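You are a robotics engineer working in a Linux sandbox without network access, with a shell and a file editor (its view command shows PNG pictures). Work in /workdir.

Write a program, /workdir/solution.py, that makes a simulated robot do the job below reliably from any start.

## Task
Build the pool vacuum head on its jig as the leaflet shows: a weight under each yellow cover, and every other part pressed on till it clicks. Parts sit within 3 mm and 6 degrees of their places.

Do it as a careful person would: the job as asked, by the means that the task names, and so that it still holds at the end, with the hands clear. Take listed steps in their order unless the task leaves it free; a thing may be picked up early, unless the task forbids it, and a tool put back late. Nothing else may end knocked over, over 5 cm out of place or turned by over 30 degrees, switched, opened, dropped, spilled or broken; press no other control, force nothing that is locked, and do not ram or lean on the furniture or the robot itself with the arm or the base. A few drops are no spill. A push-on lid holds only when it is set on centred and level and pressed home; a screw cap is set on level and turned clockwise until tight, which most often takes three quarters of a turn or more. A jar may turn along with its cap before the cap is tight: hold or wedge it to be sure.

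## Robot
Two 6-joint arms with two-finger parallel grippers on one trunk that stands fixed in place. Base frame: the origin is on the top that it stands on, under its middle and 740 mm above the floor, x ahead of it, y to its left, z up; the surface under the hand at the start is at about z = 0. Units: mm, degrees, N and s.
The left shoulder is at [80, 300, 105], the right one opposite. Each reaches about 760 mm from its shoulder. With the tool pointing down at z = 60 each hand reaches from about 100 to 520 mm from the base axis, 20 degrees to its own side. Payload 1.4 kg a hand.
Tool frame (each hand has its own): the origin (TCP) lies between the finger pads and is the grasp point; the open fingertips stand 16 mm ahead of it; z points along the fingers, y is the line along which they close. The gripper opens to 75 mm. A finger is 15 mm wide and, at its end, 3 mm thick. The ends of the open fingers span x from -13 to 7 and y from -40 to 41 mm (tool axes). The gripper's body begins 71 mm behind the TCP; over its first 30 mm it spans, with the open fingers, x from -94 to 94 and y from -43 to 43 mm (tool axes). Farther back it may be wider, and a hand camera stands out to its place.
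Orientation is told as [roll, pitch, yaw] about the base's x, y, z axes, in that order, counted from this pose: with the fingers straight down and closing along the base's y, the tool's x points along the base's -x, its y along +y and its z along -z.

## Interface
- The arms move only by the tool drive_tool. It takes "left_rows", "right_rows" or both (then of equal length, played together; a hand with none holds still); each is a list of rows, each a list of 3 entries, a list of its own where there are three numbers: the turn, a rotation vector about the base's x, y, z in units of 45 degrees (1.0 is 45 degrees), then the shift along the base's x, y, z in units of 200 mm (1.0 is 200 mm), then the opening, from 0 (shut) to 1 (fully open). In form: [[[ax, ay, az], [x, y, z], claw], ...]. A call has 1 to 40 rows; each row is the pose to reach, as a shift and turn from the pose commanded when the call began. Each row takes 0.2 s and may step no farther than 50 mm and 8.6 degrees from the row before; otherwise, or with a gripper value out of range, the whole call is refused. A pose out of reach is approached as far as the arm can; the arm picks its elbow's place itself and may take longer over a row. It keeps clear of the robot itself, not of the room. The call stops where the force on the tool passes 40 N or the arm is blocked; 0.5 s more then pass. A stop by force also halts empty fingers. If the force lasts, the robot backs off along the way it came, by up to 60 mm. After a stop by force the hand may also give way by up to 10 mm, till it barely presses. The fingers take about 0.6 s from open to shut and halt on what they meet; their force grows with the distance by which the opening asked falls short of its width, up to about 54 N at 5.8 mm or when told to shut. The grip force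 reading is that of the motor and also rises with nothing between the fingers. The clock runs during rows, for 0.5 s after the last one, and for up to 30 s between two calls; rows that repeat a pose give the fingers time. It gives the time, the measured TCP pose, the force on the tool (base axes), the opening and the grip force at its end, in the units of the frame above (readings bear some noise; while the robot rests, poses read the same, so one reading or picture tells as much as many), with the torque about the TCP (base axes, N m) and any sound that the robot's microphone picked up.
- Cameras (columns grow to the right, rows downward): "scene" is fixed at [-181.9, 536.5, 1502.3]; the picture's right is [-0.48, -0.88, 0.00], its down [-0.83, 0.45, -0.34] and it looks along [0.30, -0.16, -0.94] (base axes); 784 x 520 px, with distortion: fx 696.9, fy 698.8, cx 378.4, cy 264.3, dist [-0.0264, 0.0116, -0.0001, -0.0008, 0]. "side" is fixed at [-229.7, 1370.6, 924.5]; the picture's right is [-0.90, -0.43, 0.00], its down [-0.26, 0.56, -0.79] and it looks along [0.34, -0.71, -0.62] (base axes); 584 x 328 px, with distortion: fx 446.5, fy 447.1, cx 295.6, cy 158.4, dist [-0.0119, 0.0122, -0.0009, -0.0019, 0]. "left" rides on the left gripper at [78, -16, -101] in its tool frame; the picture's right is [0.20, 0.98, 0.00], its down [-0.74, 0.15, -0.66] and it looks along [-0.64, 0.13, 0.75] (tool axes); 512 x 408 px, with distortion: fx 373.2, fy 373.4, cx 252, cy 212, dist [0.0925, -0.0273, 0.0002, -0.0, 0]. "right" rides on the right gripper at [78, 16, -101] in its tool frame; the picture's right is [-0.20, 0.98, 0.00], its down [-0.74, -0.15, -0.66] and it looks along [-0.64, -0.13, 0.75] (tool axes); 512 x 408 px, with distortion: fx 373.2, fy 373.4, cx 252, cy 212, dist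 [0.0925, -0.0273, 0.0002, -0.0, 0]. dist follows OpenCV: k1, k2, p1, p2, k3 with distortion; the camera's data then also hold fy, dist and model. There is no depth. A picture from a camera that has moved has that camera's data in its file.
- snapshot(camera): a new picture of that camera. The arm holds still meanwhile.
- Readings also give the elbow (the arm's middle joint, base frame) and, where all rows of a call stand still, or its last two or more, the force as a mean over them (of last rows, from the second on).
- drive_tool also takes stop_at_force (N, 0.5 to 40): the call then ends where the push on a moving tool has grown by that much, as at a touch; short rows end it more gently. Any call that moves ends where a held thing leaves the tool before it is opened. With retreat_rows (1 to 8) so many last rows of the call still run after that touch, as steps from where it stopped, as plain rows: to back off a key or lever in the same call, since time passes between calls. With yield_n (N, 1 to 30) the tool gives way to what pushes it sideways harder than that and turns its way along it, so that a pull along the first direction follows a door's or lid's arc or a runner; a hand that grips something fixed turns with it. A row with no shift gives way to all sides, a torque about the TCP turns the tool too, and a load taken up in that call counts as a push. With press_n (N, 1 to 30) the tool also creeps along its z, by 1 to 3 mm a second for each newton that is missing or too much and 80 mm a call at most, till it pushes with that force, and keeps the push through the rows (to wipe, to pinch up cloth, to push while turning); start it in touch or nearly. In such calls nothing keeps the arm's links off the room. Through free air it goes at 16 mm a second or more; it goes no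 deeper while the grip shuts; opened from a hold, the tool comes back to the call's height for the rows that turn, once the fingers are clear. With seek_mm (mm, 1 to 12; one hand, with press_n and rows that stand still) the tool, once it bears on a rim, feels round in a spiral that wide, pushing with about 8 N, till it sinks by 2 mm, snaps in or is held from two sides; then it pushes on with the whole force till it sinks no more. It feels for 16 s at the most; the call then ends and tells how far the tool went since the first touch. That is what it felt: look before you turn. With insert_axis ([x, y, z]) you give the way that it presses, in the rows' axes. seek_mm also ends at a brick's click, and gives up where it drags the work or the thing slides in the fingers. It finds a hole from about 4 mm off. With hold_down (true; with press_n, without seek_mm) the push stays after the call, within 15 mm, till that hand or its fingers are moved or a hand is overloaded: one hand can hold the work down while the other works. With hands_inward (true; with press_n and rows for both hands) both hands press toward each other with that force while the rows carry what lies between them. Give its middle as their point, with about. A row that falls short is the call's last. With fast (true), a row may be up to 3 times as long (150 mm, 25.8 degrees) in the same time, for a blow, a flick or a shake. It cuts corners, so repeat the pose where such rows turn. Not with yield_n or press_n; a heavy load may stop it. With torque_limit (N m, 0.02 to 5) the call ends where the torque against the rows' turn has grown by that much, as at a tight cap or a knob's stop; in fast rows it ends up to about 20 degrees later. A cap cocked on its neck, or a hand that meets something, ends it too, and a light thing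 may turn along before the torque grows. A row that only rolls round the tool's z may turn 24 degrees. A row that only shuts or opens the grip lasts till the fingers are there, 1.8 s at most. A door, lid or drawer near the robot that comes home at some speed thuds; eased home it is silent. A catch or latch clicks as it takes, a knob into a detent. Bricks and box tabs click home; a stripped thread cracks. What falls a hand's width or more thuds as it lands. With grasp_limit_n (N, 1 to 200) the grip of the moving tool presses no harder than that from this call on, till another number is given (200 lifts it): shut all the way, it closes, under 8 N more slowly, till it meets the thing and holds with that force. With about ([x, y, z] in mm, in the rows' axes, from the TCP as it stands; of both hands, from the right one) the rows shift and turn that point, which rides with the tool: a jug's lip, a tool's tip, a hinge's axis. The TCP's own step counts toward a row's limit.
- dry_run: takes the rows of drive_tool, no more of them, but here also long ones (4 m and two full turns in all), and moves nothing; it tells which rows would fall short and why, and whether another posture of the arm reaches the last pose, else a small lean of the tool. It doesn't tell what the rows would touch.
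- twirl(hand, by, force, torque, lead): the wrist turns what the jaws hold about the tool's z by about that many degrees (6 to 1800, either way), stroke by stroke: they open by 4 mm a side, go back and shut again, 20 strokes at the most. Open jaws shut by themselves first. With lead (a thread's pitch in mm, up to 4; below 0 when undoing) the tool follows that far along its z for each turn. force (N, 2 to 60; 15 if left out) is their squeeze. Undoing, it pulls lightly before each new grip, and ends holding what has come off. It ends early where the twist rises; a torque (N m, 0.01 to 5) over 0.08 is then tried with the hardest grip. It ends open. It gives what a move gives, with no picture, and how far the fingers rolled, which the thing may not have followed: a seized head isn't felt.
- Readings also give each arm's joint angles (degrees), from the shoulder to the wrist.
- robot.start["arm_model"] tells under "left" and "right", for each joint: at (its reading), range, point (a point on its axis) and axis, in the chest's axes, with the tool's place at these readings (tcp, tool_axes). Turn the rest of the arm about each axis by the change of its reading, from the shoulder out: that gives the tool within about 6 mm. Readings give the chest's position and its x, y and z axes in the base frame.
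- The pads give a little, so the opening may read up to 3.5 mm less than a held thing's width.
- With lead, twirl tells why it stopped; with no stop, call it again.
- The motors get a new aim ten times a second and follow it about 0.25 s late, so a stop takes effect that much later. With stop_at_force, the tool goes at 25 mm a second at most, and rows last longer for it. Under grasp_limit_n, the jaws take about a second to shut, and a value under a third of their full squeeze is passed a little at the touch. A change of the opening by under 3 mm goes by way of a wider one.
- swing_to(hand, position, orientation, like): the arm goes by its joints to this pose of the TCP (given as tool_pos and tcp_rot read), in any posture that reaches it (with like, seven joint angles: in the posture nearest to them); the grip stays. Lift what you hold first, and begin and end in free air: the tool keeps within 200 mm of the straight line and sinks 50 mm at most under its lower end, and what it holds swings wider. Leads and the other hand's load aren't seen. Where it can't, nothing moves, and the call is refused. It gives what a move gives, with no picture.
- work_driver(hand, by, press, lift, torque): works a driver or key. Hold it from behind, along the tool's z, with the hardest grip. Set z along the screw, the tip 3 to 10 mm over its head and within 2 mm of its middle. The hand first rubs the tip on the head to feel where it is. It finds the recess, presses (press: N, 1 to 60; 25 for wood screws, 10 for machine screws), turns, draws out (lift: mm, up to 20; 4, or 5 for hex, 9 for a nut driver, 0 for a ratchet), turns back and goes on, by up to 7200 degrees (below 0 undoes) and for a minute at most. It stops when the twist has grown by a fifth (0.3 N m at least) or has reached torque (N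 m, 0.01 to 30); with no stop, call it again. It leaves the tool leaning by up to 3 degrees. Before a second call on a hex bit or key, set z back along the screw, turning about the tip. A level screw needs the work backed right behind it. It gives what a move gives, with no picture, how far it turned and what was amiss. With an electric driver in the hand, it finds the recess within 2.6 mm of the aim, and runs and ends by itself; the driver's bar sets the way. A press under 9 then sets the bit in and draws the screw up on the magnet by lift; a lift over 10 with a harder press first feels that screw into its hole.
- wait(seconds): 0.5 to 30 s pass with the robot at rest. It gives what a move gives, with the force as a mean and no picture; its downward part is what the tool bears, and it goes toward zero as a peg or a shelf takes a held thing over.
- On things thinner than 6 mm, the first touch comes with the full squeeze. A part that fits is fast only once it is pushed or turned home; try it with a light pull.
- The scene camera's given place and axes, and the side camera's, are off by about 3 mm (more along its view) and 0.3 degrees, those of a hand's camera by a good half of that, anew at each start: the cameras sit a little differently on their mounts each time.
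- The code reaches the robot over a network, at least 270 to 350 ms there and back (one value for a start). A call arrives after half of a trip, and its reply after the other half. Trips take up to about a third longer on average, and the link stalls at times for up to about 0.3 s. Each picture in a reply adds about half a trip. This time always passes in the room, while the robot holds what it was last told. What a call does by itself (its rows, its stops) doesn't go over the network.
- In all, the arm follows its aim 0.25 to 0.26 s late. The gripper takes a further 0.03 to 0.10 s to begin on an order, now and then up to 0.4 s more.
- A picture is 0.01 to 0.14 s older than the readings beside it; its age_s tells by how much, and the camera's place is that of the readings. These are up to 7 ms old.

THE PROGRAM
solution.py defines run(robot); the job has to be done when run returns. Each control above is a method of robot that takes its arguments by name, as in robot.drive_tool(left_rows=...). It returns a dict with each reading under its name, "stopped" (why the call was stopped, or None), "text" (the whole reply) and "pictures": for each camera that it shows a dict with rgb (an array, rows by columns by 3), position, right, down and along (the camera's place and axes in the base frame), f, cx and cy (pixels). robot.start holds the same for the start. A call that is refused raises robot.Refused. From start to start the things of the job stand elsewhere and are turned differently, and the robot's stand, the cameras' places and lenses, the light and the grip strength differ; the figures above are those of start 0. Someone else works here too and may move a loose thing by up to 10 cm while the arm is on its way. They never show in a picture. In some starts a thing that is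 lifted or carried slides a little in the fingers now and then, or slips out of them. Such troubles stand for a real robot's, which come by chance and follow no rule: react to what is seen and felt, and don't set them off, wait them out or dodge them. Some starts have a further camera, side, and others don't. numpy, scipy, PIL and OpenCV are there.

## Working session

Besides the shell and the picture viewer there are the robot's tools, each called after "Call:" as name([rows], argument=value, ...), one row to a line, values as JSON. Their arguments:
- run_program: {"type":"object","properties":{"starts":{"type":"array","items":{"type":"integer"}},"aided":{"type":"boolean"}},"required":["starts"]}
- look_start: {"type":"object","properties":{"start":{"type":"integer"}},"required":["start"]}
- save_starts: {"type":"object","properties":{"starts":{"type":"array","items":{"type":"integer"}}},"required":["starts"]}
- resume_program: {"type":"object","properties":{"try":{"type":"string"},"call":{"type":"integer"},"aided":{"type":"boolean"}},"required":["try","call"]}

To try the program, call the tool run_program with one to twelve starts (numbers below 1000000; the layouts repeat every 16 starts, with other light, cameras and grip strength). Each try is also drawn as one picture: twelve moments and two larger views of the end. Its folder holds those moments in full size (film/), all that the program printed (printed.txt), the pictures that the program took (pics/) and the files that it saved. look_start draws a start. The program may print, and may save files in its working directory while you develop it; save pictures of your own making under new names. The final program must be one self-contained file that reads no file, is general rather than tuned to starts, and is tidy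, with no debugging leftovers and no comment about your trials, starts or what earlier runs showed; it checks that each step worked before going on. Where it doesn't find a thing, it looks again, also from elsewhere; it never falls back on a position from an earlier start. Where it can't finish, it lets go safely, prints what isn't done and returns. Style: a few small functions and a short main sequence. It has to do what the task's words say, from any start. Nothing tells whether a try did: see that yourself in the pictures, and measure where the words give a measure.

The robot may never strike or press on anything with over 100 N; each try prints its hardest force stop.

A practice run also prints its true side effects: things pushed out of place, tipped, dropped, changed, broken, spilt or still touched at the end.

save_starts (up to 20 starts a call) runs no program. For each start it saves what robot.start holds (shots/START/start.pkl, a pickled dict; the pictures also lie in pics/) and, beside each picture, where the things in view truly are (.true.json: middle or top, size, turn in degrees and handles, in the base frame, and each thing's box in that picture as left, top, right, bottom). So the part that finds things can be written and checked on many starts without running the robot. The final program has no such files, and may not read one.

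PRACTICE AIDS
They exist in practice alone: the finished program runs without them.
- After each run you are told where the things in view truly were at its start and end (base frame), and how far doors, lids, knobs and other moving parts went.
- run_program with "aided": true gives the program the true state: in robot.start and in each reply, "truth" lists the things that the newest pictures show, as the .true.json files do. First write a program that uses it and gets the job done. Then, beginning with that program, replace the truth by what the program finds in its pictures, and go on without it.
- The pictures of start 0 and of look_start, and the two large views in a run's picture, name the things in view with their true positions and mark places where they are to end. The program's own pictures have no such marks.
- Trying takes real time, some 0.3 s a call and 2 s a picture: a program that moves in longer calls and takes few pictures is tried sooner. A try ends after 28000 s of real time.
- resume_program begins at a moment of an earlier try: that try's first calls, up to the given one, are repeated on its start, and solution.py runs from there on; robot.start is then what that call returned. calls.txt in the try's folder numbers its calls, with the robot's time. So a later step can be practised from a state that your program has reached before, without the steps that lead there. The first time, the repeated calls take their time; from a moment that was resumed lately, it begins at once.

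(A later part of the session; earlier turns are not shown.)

```bash
cd /workdir; wc -l src/*.py; cat src/p1.py src/p2.py
```

```text
  198 src/p1.py
  132 src/p2.py
  121 src/p3.py
  184 src/p4.py
  242 src/p5.py
  260 src/p6.py
  386 src/p7.py
 1523 total
"""Builds the pool vacuum head on its jig with the left arm, in the leaflet's order.

The scene camera finds the base plate and the loose parts. The hand camera calibrates the arm
on the plate, guides every grasp and lines each held part up with its seat. Lengths are in mm,
angles in degrees, and poses are 4 x 4 matrices.
"""
import os

os.environ.setdefault('OMP_NUM_THREADS', '1')
os.environ.setdefault('OPENBLAS_NUM_THREADS', '1')

import re
from collections import Counter
from contextlib import suppress
from dataclasses import dataclass
from functools import lru_cache
from itertools import product, repeat

import cv2
import numpy as np
from numpy.linalg import inv, norm
from scipy import fft
from scipy.optimize import least_squares
from scipy.spatial import ConvexHull
from scipy.spatial.transform import Rotation


# ---------------------------------------------------------------- poses

def shift(x=0., y=0., z=0.):
    T = np.tile(np.eye(4), np.broadcast(x, y, z).shape + (1, 1))
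    T[..., 0, 3], T[..., 1, 3], T[..., 2, 3] = x, y, z
    return T


def turn(x=0., y=0., z=0.):
    """The pose turned by a rotation vector."""
    vectors = np.stack(np.broadcast_arrays(x, y, z), -1)
    T = np.tile(np.eye(4), vectors.shape[:-1] + (1, 1))
    matrices = Rotation.from_rotvec(vectors.reshape(-1, 3), degrees=True).as_matrix()
    T[..., :3, :3] = matrices.reshape(vectors.shape + (3,))
    return T


def nudge(v):
    return shift(*v[:3]) @ turn(*v[3:])


def twist(T):
    """Shift and rotation vector of a pose; the inverse of nudge."""
    return np.concatenate([T[..., :3, 3], Rotation.from_matrix(T[..., :3, :3]).as_rotvec(degrees=True)], -1)


def apply(T, points):
    return np.asarray(points, float) @ np.swapaxes(T[..., :3, :3], -1, -2) + (T[:3, 3] if T.ndim == 2 else T[..., None, :3, 3])


def unit(v):
    return v / np.maximum(norm(v, axis=-1, keepdims=True), 1e-9)


def apart(A, B):
    return norm(A[..., :3, 3] - B[..., :3, 3], axis=-1)


def angle(A, B):
    return np.degrees(np.arccos(np.clip(((A[..., :3, :3] * B[..., :3, :3]).sum((-1, -2)) - 1) / 2, -1, 1)))


def belief(*spreads):
    """Information matrix of a pose whose twist is known to within these spreads."""
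    return np.diag(1 / np.square(spreads, dtype=float))


ORIGIN = np.eye(4)
DOWN = turn(y=180)


# ---------------------------------------------------------------- shapes

BLUE, WOOD, YELLOW, STEEL, WHITE, DARK, TABLE, METAL, BLACK = range(9)
PAINT = np.array([[65, 135, 215], [175, 135, 85], [215, 180, 35], [112, 115, 120], [225, 222, 215],
                  [84, 87, 93], [148, 150, 148], [180, 180, 185], [55, 55, 55]], float)


def box(*sides):
    """Corners of a box; each side is a length about zero or a (from, to) pair."""
    return np.array(list(product(*[(-s / 2, s / 2) if np.isscalar(s) else s for s in sides])), float)


def lathe(*profile, axis=2, facets=28):
    """Points of a solid of revolution with this (radius, height) profile."""
    around = np.arange(facets) * 2 * np.pi / facets
    return np.roll([[r * np.cos(a), r * np.sin(a), h] for r, h in profile for a in around], axis + 1, 1)


class Hull:
    """A convex solid. Its edges are sampled as (point, direction, normal, normal)."""

    def __init__(self, points):
        hull = ConvexHull(points)
        self.planes = np.unique(hull.equations.round(5), axis=0)
        self.points = points[hull.vertices]
        self.middle = (points.max(0) + points.min(0)) / 2
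        self.radius = norm(points - self.middle, axis=1).max()
        edges = []
        for face, (corners, neighbours) in enumerate(zip(hull.simplices, hull.neighbors)):
            for k, other in enumerate(neighbours):
                n1, n2 = hull.equations[face, :3], hull.equations[other, :3]
                if other > face and n1 @ n2 < .9999:
                    a, b = points[np.delete(corners, k)]
                    count = max(1, int(norm(b - a) / 2))
                    edges += [[a + (b - a) * (i + .5) / count, unit(b - a), n1, n2] for i in range(count)]
        self.edges = np.array(edges)

    def span(self, origin, rays):
        """Where rays enter and leave the solid, and through which faces."""
        slope = rays @ self.planes[:, :3].T
        t = -(self.planes[:, :3] @ origin + self.planes[:, 3]) / np.where(abs(slope) < 1e-9, 1e-9, slope)
        enter, leave = np.where(slope <= -1e-9, t, -1e9), np.where(slope > -1e-9, t, 1e9)
        return enter.max(1), leave.min(1), enter.argmax(1), leave.argmin(1)


class Shape:
    """Painted convex solids, each given as (paint, points, points of a hole, ...)."""

    def __init__(self, *solids):
        self.solids = [(paint, Hull(body), [Hull(h) for h in holes]) for paint, body, *holes in solids]
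        self.edges = np.concatenate([h.edges for _, body, holes in self.solids for h in [body] + holes])
        self.points = np.concatenate([body.points for _, body, _ in self.solids])
        self.radius = norm(self.points, axis=1).max()

    def cast(self, origin, rays, up):
        """Depth, paint and shading of what each ray hits."""
        depth, paints, shades = np.full(len(rays), 1e9), np.full(len(rays), TABLE), np.ones(len(rays))
        for paint, body, holes in self.solids:
            to = body.middle - origin
            near = np.flatnonzero((rays @ to) ** 2 > to @ to - body.radius ** 2)
            if not len(near):
                continue
            t, end, face, _ = body.span(origin, rays[near])
            shade = .72 + .28 * body.planes[face, :3] @ up
            for hole in holes:
                enter, leave, _, face = hole.span(origin, rays[near])
                through = (enter <= t) & (t < leave)
                t, shade = np.where(through, leave, t), np.where(through, .5 - .2 * hole.planes[face, :3] @ up, shade)
            hit = (0 < t) & (t < end) & (t < depth[near])
            depth[near[hit]], paints[near[hit]], shades[near[hit]] = t[hit], paint, shade[hit]
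        return depth, paints, shades


def trace(scene, origin, rays):
    """Depth, colour, paint and index of what rays hit among (shape, pose) pairs."""
    depth, colour = np.full(len(rays), 1e9), np.tile(PAINT[TABLE], (len(rays), 1))
    paints, which = np.full(len(rays), TABLE), np.full(len(rays), -1)
    for index, (shape, X) in enumerate(scene):
        t, paint, shade = shape.cast(apply(inv(X), origin), rays @ X[:3, :3], X[2, :3])
        hit = t < depth
        depth[hit], paints[hit], which[hit] = t[hit], paint[hit], index
        colour[hit] = PAINT[paint[hit]] * shade[hit, None]
    return depth, colour, paints, which


# ---------------------------------------------------------------- the kit, measured from the middle of the plate's top

PLATE_TOP = 25
POCKETS = [(0, y) for y in (-136, -74, 74, 136)]
WINDOWS = [(x, y) for x in (58, -58) for y in (-145, -50, 50, 145)]
RING, YOKE = (-14, 0), (56, 0)


def clips(x, y, inner, height, slot, floor, foot):
    """A pair of forks that take an axle."""
    solids = []
    for side in (-1, 1):
        solids.append(box(2 * slot, (inner, inner + 6), (0, floor)) * [1, side, 1])
        prong = (slot, 0), (slot, height - 1.8), (slot + 1.4, height), (foot - 2.7, height), (foot, 0)
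        solids += [np.array([[a * end, b * side, z] for a, z in prong for b in (inner, inner + 6)]) for end in (-1, 1)]
    return [(BLUE, solid + [x, y, 0]) for solid in solids]


def plate_shape():
    slab = np.concatenate([lathe((12, -4), (12, 0)) + corner for corner in box(156, 336, (0,))])
    holes = [box(37, 16.4, (-4.01, .01)) + [x, y, 0] for x, y in WINDOWS] + [lathe((15.8, -4.01), (15.8, .01)) + [*RING, 0]]
    ring = lathe((23.5, 0), (23.5, 17.3)), lathe((19.5, 15.9), (20.4, 17.31)), lathe((19.5, -.01), (19.5, 15.91))
    rims = [(BLUE, box(62.2, 34.2, (0, 3.4)) + [x, y, 0], box(58.2, 30.2, (-.01, 3.41)) + [x, y, 0]) for x, y in POCKETS]
    forks = [solid for x, y in WINDOWS for solid in clips(x, y, 8, 16.2, 4.1, 5.6, 12.8)]
    return Shape((BLUE, slab, *holes), (BLUE, *[p + [*RING, 0] for p in ring]), *rims, *forks, *clips(*YOKE, 12, 22.2, 4.6, 8.6, 14.7))


PLATE = plate_shape()
JIG = Shape((WOOD, box(204, 396, (-25, -12))),
            *[(WOOD, box(x, y, (-12, 2)) * [a, b, 1])
              for x, y in (((90.5, 101), (90, 120)), ((45, 75), (180.5, 192))) for a in (-1, 1) for b in (-1, 1)])
RACK = Shape((WOOD, box(222, 132, (0, 9))))
NEST = Shape((WOOD, box(54, 66, (0, 8))), (WOOD, box(32, 36, (8, 18))))
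LEAFLET = Shape((WHITE, apply(turn(y=-59), box((0, 297), 420, (0, 2)))))
BESIDE_JIG = (RACK, (70, 326)), (NEST, (164, 196)), (LEAFLET, (220, -30))
WALL = Shape((TABLE, box((415, 500), (-900, 900), (-25, 900))))


@dataclass(eq=False)
class Grip:
    """The tool's pose in a part's frame. A grip that does not suit the seat serves to move the part."""
    pose: np.ndarray
    width: float
    cost: float
    suits_seat: bool = True


@dataclass(eq=False)
class Kind:
    """A kind of part. Its frame is at its middle, turned as it sits on the plate."""
    name: str
    shape: Shape
    seats: list        # (x, y, z) on the plate
    twins: np.ndarray  # turns that leave the part as it was
    rests: list        # (turn, yaws) in which it can lie; the first is the one in which it goes on
    grips: list
    entry: float       # height over its seat from which it can touch the plate
    steady: int = 1    # in how many of its rests it may be put down
    least: float = .45  # likeness under which a find is not believed
    clicks: bool = True

    def twin(self, X, like):
        """The same pose of the part as X, told so that it is turned most like another."""
        return X @ self.twins[angle(X @ self.twins, like).argmin()]

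    def height(self, X):
        return -(self.shape.points @ X[2, :3]).min()


def pinch(x, z, tilt, heading=0):
    """The tool coming down on a point, tilted about the line along which it closes, with its tips 5 mm past it."""
    return turn(z=heading) @ shift(x, 0, z) @ turn(y=tilt) @ DOWN @ shift(z=-11)


def block_grips(length, width, height):
    """The fingertips stay 6 mm above the block's underside. Tilted far back, the camera would not see the seat."""
    levels = {t: 6 - height / 2 + 5 * np.cos(np.radians(t)) + 5.5 * abs(np.sin(np.radians(t))) for t in range(-55, 41, 5)}
    return ([Grip(pinch(x, z, t), width, abs(t) / 8 + abs(x) / 2, t >= -25) for t, z in levels.items() for x in (0, -12, 12)]
            + [Grip(pinch(0, z, t, 90), length, abs(t) / 8 + length ** 3 / 15000, t >= -25) for t, z in levels.items()])


def wheel_grips():
    """A wheel goes on held by its sides, with the fingertips clear of the clips."""
    tread = [Grip(pinch(0, 0, t, 90) @ shift(z=-back), 38, abs(t) / 12 + back, False)
             for t in range(-120, 121, 4) for back in (0, 4) if abs(t) >= 10 * back]
    return [Grip(turn(y=fine) @ pinch(0, 15.5 - deeper, 0), 14, -deeper, not deeper) for fine in (0, 1.3, 2.7) for deeper in (0, 3.5)] + tread


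def handle_grips():
    """The handle goes on held between its buttons, and tilted so that the hand camera sees its pin."""
    between_buttons = [Grip(pinch(0, 38, t, h), 28, abs(t - 15) / 5 + abs(h - 90) / 5) for t in (10, 15, 20) for h in (65, 78, 90, 102, 115)]
    on_top = [Grip(pinch(0, 54, t, h), 28, abs(t) / 20, False) for t in range(-60, 61, 10) for h in range(0, 180, 15)]
    below = [Grip(pinch(0, z, side * t, h), 28, 5, False) for z in (15, -15) for h in range(0, 180, 15)
             for side in (-1, 1) for t in range(45, 136, 15)]
    return between_buttons + on_top + below


def both_sides(*profile, facets=28):
    return lathe(*[(r, side * h) for r, h in profile for side in (-1, 1)], axis=1, facets=facets)


HALF, WHOLE = range(0, 180, 15), range(0, 360, 30)
ENDS = turn(z=[0, 180])
WEIGHT = Kind('weight', Shape((STEEL, box(56, 28, 14))),
              [(x, y, 7) for x, y in POCKETS], np.r_[ENDS, ENDS @ turn(x=180)],
              [(ORIGIN, HALF), (turn(x=90), HALF)], block_grips(56, 28, 14), 4, clicks=False)
COVER = Kind('cover', Shape((YELLOW, np.r_[box(70, 42, (-9, 8)), box(64, 36, (9,))], box(64, 36, (-9.01, 6)))),
             [(x, y, 9) for x, y in POCKETS], ENDS,
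             [(ORIGIN, HALF), (turn(x=180), HALF), (turn(x=90), range(0, 360, 15)), (turn(y=90), range(0, 360, 15))],
             block_grips(70, 42, 18) + [Grip(pinch(0, 0, t), 42, 10, False) for t in (*range(-180, -59, 15), *range(60, 180, 15))], 5, steady=3)
WHEEL = Kind('wheel', Shape((WHITE, both_sides((19.2, 5), (17.2, 7))), (DARK, both_sides((12, 7.1))), (METAL, both_sides((3.5, 14.7), facets=16))),
             [(x, y, 9) for x, y in WINDOWS], (ENDS[:, None] @ turn(y=np.arange(0, 360, 4))).reshape(-1, 4, 4),
             [(ORIGIN, HALF), (turn(x=60), WHOLE)], wheel_grips(), 24, steady=2)
CUFF = Kind('hose cuff', Shape((WHITE, lathe((19.2, -12.5), (19.2, 33.5)), lathe((15.8, -34), (15.8, 33.51))),
                               (WHITE, lathe((24.2, -17.5), (24.2, -12.5)), lathe((15.8, -34), (15.8, 33.51))),
                               (WHITE, lathe((18.5, -33.5), (18.5, -17.5)), lathe((15.8, -34), (15.8, 33.51)))),
            [(*RING, 36.4)], turn(z=np.arange(0, 360, 10)),
            [(ORIGIN, [0]), (turn(y=96), range(0, 360, 20)), (turn(x=180), [0])],
            [Grip(pinch(0, 14, t), 38, abs(t) / 10, abs(t) < 70) for t in range(-180, 180, 10)], 16, steady=2)
HANDLE = Kind('handle', Shape((DARK, lathe((13.7, -34.2), (14.7, -32.6), (14.7, 62.3), (13, 66.3))), (BLACK, lathe((10.6, 60), (10.6, 66.5))),
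                              (DARK, box(19.7, 22.9, (-67.6, -32.5))), (METAL, both_sides((4, 19.8), facets=16) - [0, 0, 55.3]),
                              (WHITE, both_sides((4, 17.2), facets=16) + [0, 0, 39.3])),
              [(*YOKE, 67.8)], ENDS,
              [(ORIGIN, range(0, 180, 30)), (turn(y=90), range(0, 360, 10)), (turn(y=65), range(0, 360, 10))], handle_grips(), 22, steady=2, least=.3)
KINDS = WEIGHT, COVER, WHEEL, CUFF, HANDLE


@dataclass(eq=False)
class Part:
    kind: Kind
    pose: np.ndarray
    likeness: float = 1
    found: np.ndarray = None  # where a picture first showed it
    measured: bool = False    # by the hand camera
    picture: object = None    # the scene camera's last picture of it


# ---------------------------------------------------------------- a height map of the bench

class Relief:
    CORNER, STEP, SIZE = np.array([-500, -600]), 2, (700, 900)

    def __init__(self, things, ground=None):
        self.heights = np.zeros(self.SIZE, np.float32) if ground is None else ground.heights.copy()
        self.widened = {}
        for shape, X in things:
            for _, body, _ in shape.solids:
                corners = np.stack(self.cells(apply(X, body.points)), -1)
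                (x0, y0), (x1, y1) = corners.min(0), corners.max(0) + 1
                points = np.stack(np.meshgrid(range(x0, x1), range(y0, y1), [0], indexing='ij'), -1) * self.STEP + [*self.CORNER, 0]
                sky = apply(X, body.middle) + [0, 0, 1e5]
                rays = unit(points.reshape(-1, 3) - sky)
                enter, leave, _, _ = body.span(apply(inv(X), sky), rays @ X[:3, :3])
                tops = np.where(enter < leave, sky[2] + enter * rays[:, 2], 0).reshape(x1 - x0, y1 - y0)
                self.heights[x0:x1, y0:y1] = np.maximum(self.heights[x0:x1, y0:y1], tops)

    def cells(self, points):
        cells = np.clip(np.rint((points[..., :2] - self.CORNER) / self.STEP).astype(int), 0, np.subtract(self.SIZE, 1))
        return cells[..., 0], cells[..., 1]

    def at(self, points, radius=0):
        """The greatest height within a radius of each point."""
        if radius not in self.widened:
            cells = int(radius / self.STEP)
            square = cv2.dilate(self.heights, np.ones((3, 3)), iterations=round(.4 * cells))
            self.widened[radius] = cv2.dilate(square, cv2.getStructuringElement(cv2.MORPH_CROSS, (3, 3)), iterations=round(.6 * cells))
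        return self.widened[radius][self.cells(points)]
```

```bash
cd /workdir; cat src/p3.py src/p4.py
```

```text
# ---------------------------------------------------------------- cameras, and fitting a shape's edges to a picture

def white_balanced(rgb):
    logs = np.log(rgb[::4, ::4].reshape(-1, 3) + 10)
    casts = logs - logs.mean(1, keepdims=True)
    greys = casts[(np.ptp(casts, axis=1) < .25) & (logs.min(1) > np.log(90)) & (logs.max(1) < np.log(255))]
    return rgb / np.exp(np.median(np.r_[greys, np.zeros((500, 3), np.float32)], 0))


class Camera:
    """A picture with its lens and pose. Screens are known things in view; blind pixels show nothing of use."""

    def __init__(self, picture):
        self.rgb = white_balanced(picture['rgb'].astype(np.float32))
        self.smooth = cv2.GaussianBlur(self.rgb, (0, 0), .6)
        self.focal = np.array([picture['f'], picture.get('fy', picture['f'])])
        self.centre = np.array([picture['cx'], picture['cy']])
        self.dist = np.array(picture.get('dist', np.zeros(5)), float)
        self.pose = shift(*picture['position'])
        self.pose[:3, :3] = Rotation.from_matrix(np.c_[picture['right'], picture['down'], picture['along']]).as_matrix()
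        self.level = np.median(np.log(self.rgb + 10))
        self.screens, self.blind = [], np.zeros(self.rgb.shape[:2], np.uint8)

    @property
    def eye(self):
        return self.pose[:3, 3]

    def project(self, points):
        local = (points - self.eye) @ self.pose[:3, :3]
        x = np.clip(local[..., :2] / np.maximum(local[..., 2:], 1), -1.2, 1.2)
        r2, xy = (x ** 2).sum(-1, keepdims=True), x[..., :1] * x[..., 1:]
        k1, k2, p1, p2, k3 = self.dist
        x = x * (1 + r2 * (k1 + r2 * (k2 + r2 * k3))) + 2 * xy * [p1, p2] + (r2 + 2 * x ** 2) * [p2, p1]
        return x * self.focal + self.centre

    def colours(self, pixels, image=None):
        image = self.smooth if image is None else image
        return cv2.remap(image, pixels.astype(np.float32), None, cv2.INTER_LINEAR, borderMode=cv2.BORDER_REPLICATE)

    def shows(self, points):
        pixels = self.project(points).round().astype(int)
        inner = np.clip(pixels, 4, np.subtract(self.blind.shape[::-1], 5))
        return (pixels == inner).all(-1) & (self.blind[inner[..., 1], inner[..., 0]] == 0)

    def blind_to(self, points):
        cv2.fillConvexPoly(self.blind, cv2.convexHull(self.project(points).round().astype(np.int32)), 1)


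@dataclass
class Edges:
    """Visible edge points of a shape, with the colour step to expect across each."""
    points: np.ndarray
    along: np.ndarray
    steps: np.ndarray
    grey: np.ndarray


def visible_edges(camera, shape, X, others, bold):
    points, vectors = apply(X, shape.edges[:, 0]), shape.edges[:, 1:] @ X[:3, :3].T
    rays = unit(points - camera.eye)
    slope, facing_a, facing_b = (vectors * rays[:, None]).sum(2).T
    sharp = (vectors[:, 1] * vectors[:, 2]).sum(1) < .85
    keep = np.flatnonzero((sharp | (facing_a * facing_b < 0)) & (abs(slope) < .95) & camera.shows(points))
    rays, distance = rays[keep], norm(points[keep] - camera.eye, axis=1)
    aside = unit(np.cross(rays, vectors[keep, 0])) * 1.2 / camera.focal[0]
    traced = trace([(shape, X), *others, *camera.screens], camera.eye, unit(np.r_[rays + aside, rays - aside]))
    depth, colour, paint, which = [a.reshape(2, len(keep), *a.shape[1:]) for a in traced]
    colour *= np.where(depth > distance + 2.5, .8, 1)[..., None]
    step = colour[0] - colour[1]
    grey = np.isin(paint, (WHITE, STEEL, METAL, TABLE)).all(0)
    step = np.where((grey & (paint[0] != paint[1]))[:, None], np.copysign(30, step[:, :1]), step)
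    step -= step.mean(1, keepdims=True) * ((paint[0] == YELLOW) != (paint[1] == YELLOW))[:, None]
    slack = np.where(sharp[keep], 3, 12) + distance * .012
    good = (depth.min(0) > distance - slack) & ((abs(depth - distance) < slack) & (which == 0)).any(0) & (norm(step, axis=1) > 15)
    if bold:
        good &= (paint != BLUE).any(0)
    return Edges(shape.edges[keep[good], 0], shape.edges[keep[good], 1], unit(step[good]), grey[good])


def seek_edges(camera, edges, X, reach):
    """Looks across each edge point for its step; gives the normals, the offsets found and their weights."""
    points = apply(X, edges.points)
    pixels = camera.project(points)
    normals = unit(camera.project(points + .1 * unit(np.cross(points - camera.eye, edges.along @ X[:3, :3].T))) - pixels)
    offsets = np.arange(-reach - 2, reach + 3)
    across = pixels[:, None] + offsets[:, None] * normals[:, None]
    profile = sum(camera.colours(across + side * normals[:, None, ::-1] * [1, -1]) for side in (-1.5, 0, 1.5)) / 3
    profile = (profile * edges.steps[:, None]).sum(2)
    rise = profile[:, 2:] - profile[:, :-2]
    rise = np.where(edges.grey[:, None], np.maximum(rise, -.7 * rise), rise)
    before, at, after, offsets = rise[:, :-2], rise[:, 1:-1], rise[:, 2:], offsets[2:-2]
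    merit = np.where((at >= before) & (at > after) & (at > 3), np.sqrt(abs(at)) * np.exp(-.8 * (offsets / reach) ** 2), 0)
    best = np.arange(len(points)), merit.argmax(1)
    before, at, after, found = before[best], at[best], after[best], merit[best] > 0
    fine = np.where(found, .5 * (before - after) / np.minimum(before - 2 * at + after, -1e-6), 0)
    return normals, offsets[best[1]] + fine, np.clip(at / 25, 0, 1) * found


def fit(camera, shape, X, prior, others=(), reaches=(8, 5, 3, 2), anchor=None):
    """Refines the pose X, held to the anchor by the prior; also gives the share of edges that agree."""
    anchor = X if anchor is None else anchor
    for reach in reaches:
        edges = visible_edges(camera, shape, X, others, bold=reach > 4)
        if len(edges.points) < 12:
            return X, 0
        for _ in range(3):
            normals, offsets, weights = seek_edges(camera, edges, X, reach)
            found = camera.project(apply(X, edges.points)) + offsets[:, None] * normals
            for _ in range(3):
                points = apply(X, edges.points)
                error = ((found - camera.project(points)) * normals).sum(1)
                local = (points - camera.eye) @ camera.pose[:3, :3]
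                pull = np.c_[normals, -(normals * local[:, :2]).sum(1) / local[:, 2]] * camera.focal[0] / local[:, 2:]
                pull = pull @ camera.pose[:3, :3].T @ X[:3, :3]
                slopes = np.c_[pull, np.radians(np.cross(edges.points, pull))]
                weighted = slopes.T * .3 * weights / (1 + (4 * error / reach) ** 2)
                X = X @ nudge(np.linalg.solve(weighted @ slopes + prior, weighted @ error - prior @ twist(inv(anchor) @ X)))
    _, offsets, weights = seek_edges(camera, edges, X, 2)
    return X, np.mean(weights * (abs(offsets) < 1.2))


# ---------------------------------------------------------------- finding parts in a picture

GRAIN = 1.6  # mm to a pixel of the patches that are compared


def tints(rgb):
    """Log brightness, warmth, and how yellow and how otherwise coloured each pixel is."""
    red, green, blue = np.moveaxis(np.log(rgb + 10), -1, 0)
    warmth = red - blue
    yellow = np.clip((np.minimum(warmth, warmth - 2.2 * (red - green)) - .45) / .3, 0, 1)
    return (red + green + blue) / 3, warmth, yellow, np.clip((abs(warmth + .04) - .22) / .14, 0, 1) * (1 - yellow)


def contours(rgb):
    """Four channels that tell the direction of edges, with and without their sign, whatever the light."""
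    light, warmth, yellow, coloured = tints(rgb)
    light, warmth = [cv2.Sobel(a, -1, 1, 0) / 8 + 1j * cv2.Sobel(a, -1, 0, 1) / 8 for a in (light, warmth / 2)]
    signed = .7 * light / np.hypot(abs(light), .06) * (1 - cv2.dilate(yellow + coloured, np.ones((3, 3))))
    plain = (light ** 2 + warmth ** 2) / (abs(light) ** 2 + abs(warmth) ** 2 + .04 ** 2)
    return np.array([signed.real, signed.imag, plain.real, plain.imag], np.float32)


def sight_lines(azimuth, elevation, distance, reach):
    """A square of vectors from the eye, across the line of sight."""
    steps = np.arange(-int(reach / GRAIN), int(reach / GRAIN) + 1) * GRAIN
    axes = (turn(z=azimuth) @ turn(y=elevation))[:3, :3].T
    return axes[0] * distance - steps[:, None] * axes[1] - steps[:, None, None] * axes[2]


def tone(rgb, level):
    """How much brighter than the bench each grey pixel is; yellow counts as bright."""
    light, _, yellow, coloured = tints(rgb)
    return np.clip(light - level, -1, .5) * (1 - yellow - coloured) + yellow


def picture_of(shape, X, eye, lines):
    """How a shape would look along these lines, with its contact shadow: the layers that likeness compares."""
    _, colour, _, which = trace([(shape, X)], eye, unit(lines.reshape(-1, 3)))
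    inside = (which == 0).reshape(lines.shape[:2]).astype(np.float32)
    rgb = colour.reshape(lines.shape) * (1 - .45 * cv2.GaussianBlur(inside, (0, 0), 3) * (1 - inside))[..., None]
    rgb = cv2.GaussianBlur(rgb.astype(np.float32), (0, 0), .7)
    lines, tones, around = contours(rgb), tone(rgb, tints(PAINT[TABLE])[0]), cv2.dilate(inside, np.ones((5, 5)))
    return np.array([*lines, (lines ** 2).sum(0), around, tones, tones ** 2, cv2.dilate(around, np.ones((7, 7))),
                     inside / (inside.sum() + 1)], np.float16)


@lru_cache(maxsize=30)
def templates(kind, elevation, distance):
    lines = sight_lines(0, elevation, distance, kind.shape.radius * distance / (distance - kind.shape.radius / 2) + 7)
    eye = -lines[len(lines) // 2, len(lines) // 2]
    poses = [(index, turn(z=yaw) @ rest) for index, (rest, yaws) in enumerate(kind.rests) for yaw in yaws]
    return poses, np.array([picture_of(kind.shape, X, eye, lines) for _, X in poses])


def bearing(camera, point):
    """Azimuth, elevation and distance of the line of sight to a point."""
    line = point - camera.eye
    return np.degrees(np.arctan2(line[1], line[0])), np.degrees(np.arcsin(-unit(line)[2])), norm(line)


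def evidence_of(camera, kind, lines):
    """What the camera shows along these lines, as spectra of the layers that likeness compares."""
    distance = norm(lines, axis=2).min()
    blur = .4 * GRAIN * camera.focal[0] / distance
    rgb = camera.colours(camera.project(camera.eye + lines), cv2.GaussianBlur(camera.rgb, (0, 0), blur) if blur > .5 else camera.rgb)
    clear = trace(camera.screens, camera.eye, unit(lines.reshape(-1, 3)))[0].reshape(rgb.shape[:2]) > distance + 30
    seen = cv2.erode((clear & camera.shows(camera.eye + lines)).astype(np.float32), np.ones((3, 3)))
    light, _, yellow, coloured = tints(rgb)
    bench = light[(seen > 0) & (yellow + coloured < .1)]
    level = np.median(np.r_[bench, np.full(max(1, light.size // 2 - len(bench)), camera.level)])
    found, tones = contours(cv2.GaussianBlur(rgb, (0, 0), .5)) * seen, tone(rgb, level) * seen
    wrong = cv2.erode(1 - yellow if kind is COVER else yellow + coloured, np.ones((4, 4))) * seen
    layers = np.array([*found, seen, (found ** 2).sum(0), tones, seen, tones ** 2, wrong], np.float32)
    return fft.rfft2(layers, [fft.next_fast_len(len(lines), True)] * 2)


def likeness(evidence, picture, places):
    """How well a picture matches the evidence at each place of a square; 1 is perfect."""
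    size, picture = [evidence.shape[1]] * 2, picture.astype(np.float32)
    products = evidence * fft.rfft2(picture, size).conj()
    sums = fft.irfft2(np.r_[[products[:4].sum(0)], products[4:]], size)[:, :places, :places]
    shared, expected, present, shared_tone, expected_tone, present_tone, miscoloured = sums
    least, least_tone = .7 * picture[[4, 7]].sum((1, 2))
    expected = np.maximum(expected, least)
    outline = shared / np.sqrt(expected * np.maximum(present, expected))
    return .6 * outline + .8 * shared_tone / (np.maximum(expected_tone, least_tone) + present_tone) - .8 * miscoloured


def search(camera, kind, point, reach, ground):
    """(likeness, pose) of the best place near a point for each way the kind can lie, best first."""
    azimuth, elevation, distance = bearing(camera, point)
    poses, pictures = templates(kind, 8 * round(elevation / 8), min(1.3 ** round(np.log(distance) / np.log(1.3)), 1000))
    margin = pictures.shape[-1] // 2
    lines = sight_lines(azimuth, elevation, distance, reach + margin * GRAIN)
    evidence, found = evidence_of(camera, kind, lines), []
    for (rest, X), picture in zip(poses, pictures):
        scores = likeness(evidence, picture, len(lines) - 2 * margin)
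        row, column = np.unravel_index(scores.argmax(), scores.shape)
        line, spot, X = lines[row + margin, column + margin], point, turn(z=azimuth) @ X
        corners = apply(X, kind.shape.points)
        foot = corners[corners[:, 2] < corners[:, 2].min() + 3].mean(0)
        for _ in range(2):
            spot = camera.eye + line * (ground.at(spot + foot) + kind.height(X) - camera.eye[2]) / min(line[2], -1)
        found.append((scores.max() - .05 * bool(rest), shift(*spot) @ X))
    return sorted(found, key=lambda item: -item[0])


def top_view(camera, plate, z, step=4):
    """Points of the bench on a level grid, their colours and which of them are seen."""
    x, y = np.meshgrid(np.arange(-30, plate[0, 3] + 375, step), np.arange(-230, plate[1, 3] + 570, step), indexing='ij')
    points = np.dstack([x, y, np.full(x.shape, z)])
    return points, camera.colours(camera.project(points)), camera.shows(points)


def change(before, camera, points):
    """How much two pictures differ at each point of a grid, and where both show it."""
    old, new = (np.log(one.colours(one.project(points)) + 10) - one.level for one in (before, camera))
    seen = before.shows(points) & camera.shows(points)
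    return abs(new - old).mean(-1) * seen, seen


def changed(before, camera, part):
    """Whether two pictures differ at a part's place; None where they do not both show it."""
    differences, seen = change(before, camera, apply(part.pose, np.r_[part.kind.shape.points, part.kind.shape.points / 2])[None])
    return differences.sum() > .06 * seen.sum() if seen.mean() > .4 else None


def spots(camera, plate, before):
    """(point, kinds) of whatever stands out as yellow, bright or dark, or is new since an earlier picture."""
    points, rgb, seen = top_view(camera, plate, 15)
    light, _, yellow, coloured = tints(rgb)
    grey = ((1 - yellow - coloured) * seen).astype(np.float32)
    usual = np.median(np.r_[light[grey > .9], camera.level])
    level = usual + cv2.GaussianBlur((light - usual).clip(-.3, .3) * grey, (0, 0), 14) / (cv2.GaussianBlur(grey, (0, 0), 14) + .05)
    contrast = (light - level) * grey
    novelty, _ = change(before or camera, camera, points)
    for sign, size, least, kinds in ((yellow * seen, 3, .3, [COVER]), (contrast, 1.5, .07, [WHEEL, CUFF]),
                                         (-contrast, 2, .09, [WEIGHT]), (-contrast, 2.5, .2, [HANDLE]), (novelty, 3, .1, KINDS)):
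        sign = cv2.GaussianBlur(np.maximum(sign, 0).astype(np.float32), (0, 0), size)
        peaks = (sign >= cv2.dilate(sign, np.ones((11, 11)))) & (sign > least)
        yield from ((point, kinds) for point in points[peaks])


def detect(camera, plate, ground, kinds, before):
    """Everything in the picture that could be a part of these kinds; the likelier if an earlier picture lacks it."""
    for point, likely in spots(camera, plate, before):
        for kind in likely:
            if kind in kinds:
                score, X = search(camera, kind, point, .8 * kind.shape.radius + 6, ground)[0]
                part = Part(kind, X, score, found=X, picture=before and camera)
                if before and score > .35 and changed(before, camera, part):
                    part.likeness += .2
                yield part


def overlap(camera, a, b):
    """Whether either part covers the other's middle in the picture."""
    return any(cv2.pointPolygonTest(cv2.convexHull(camera.project(apply(one.pose, one.kind.shape.points)).astype(np.float32)),
                                    camera.project(other.pose[:3, 3]).tolist(), False) >= 0 for one, other in ((a, b), (b, a)))


def find_plate(camera, guess, reach):
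    """Places the plate by its blue outline, within a reach of a guess, and then by its edges."""
    steps = np.arange(-reach - 210, reach + 210, 3) + 1.5
    grid = np.stack(np.meshgrid(steps, steps, [0], indexing='ij'), -1)[:, :, 0]
    inner = grid[reach // 3:-reach // 3, reach // 3:-reach // 3]
    outline = ((abs(inner) < [90, 180, 1]).all(2) & (norm(inner[:, :, None, :2] - np.array([*WINDOWS, RING]), axis=3).min(2) > 12))
    best = []
    for yaw in range(-15, 16, 2):
        points = apply(guess @ turn(z=yaw), grid)
        blue = ((tints(camera.colours(camera.project(points)))[1] < -.4) - .5) * camera.shows(points)
        scores = cv2.matchTemplate(blue.astype(np.float32), outline.astype(np.float32) - .5, cv2.TM_CCORR)
        offset = np.multiply(np.unravel_index(scores.argmax(), scores.shape), 3) - reach
        best.append((scores.max(), guess @ turn(z=yaw) @ shift(*offset)))
    return max(best, key=lambda item: item[0])[1]


def find_flat(camera, shape, guess):
    """Places something that lies on the table near a guess."""
    fits = [fit(camera, shape, guess @ shift(x, y), belief(20, 20, .1, .1, .1, 4), reaches=(10, 6, 4, 3, 2))
            for x, y in product((0, -18, 18), repeat=2)]
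    return max(fits, key=lambda found: found[1] - apart(found[0], guess) / 500)[0]
```

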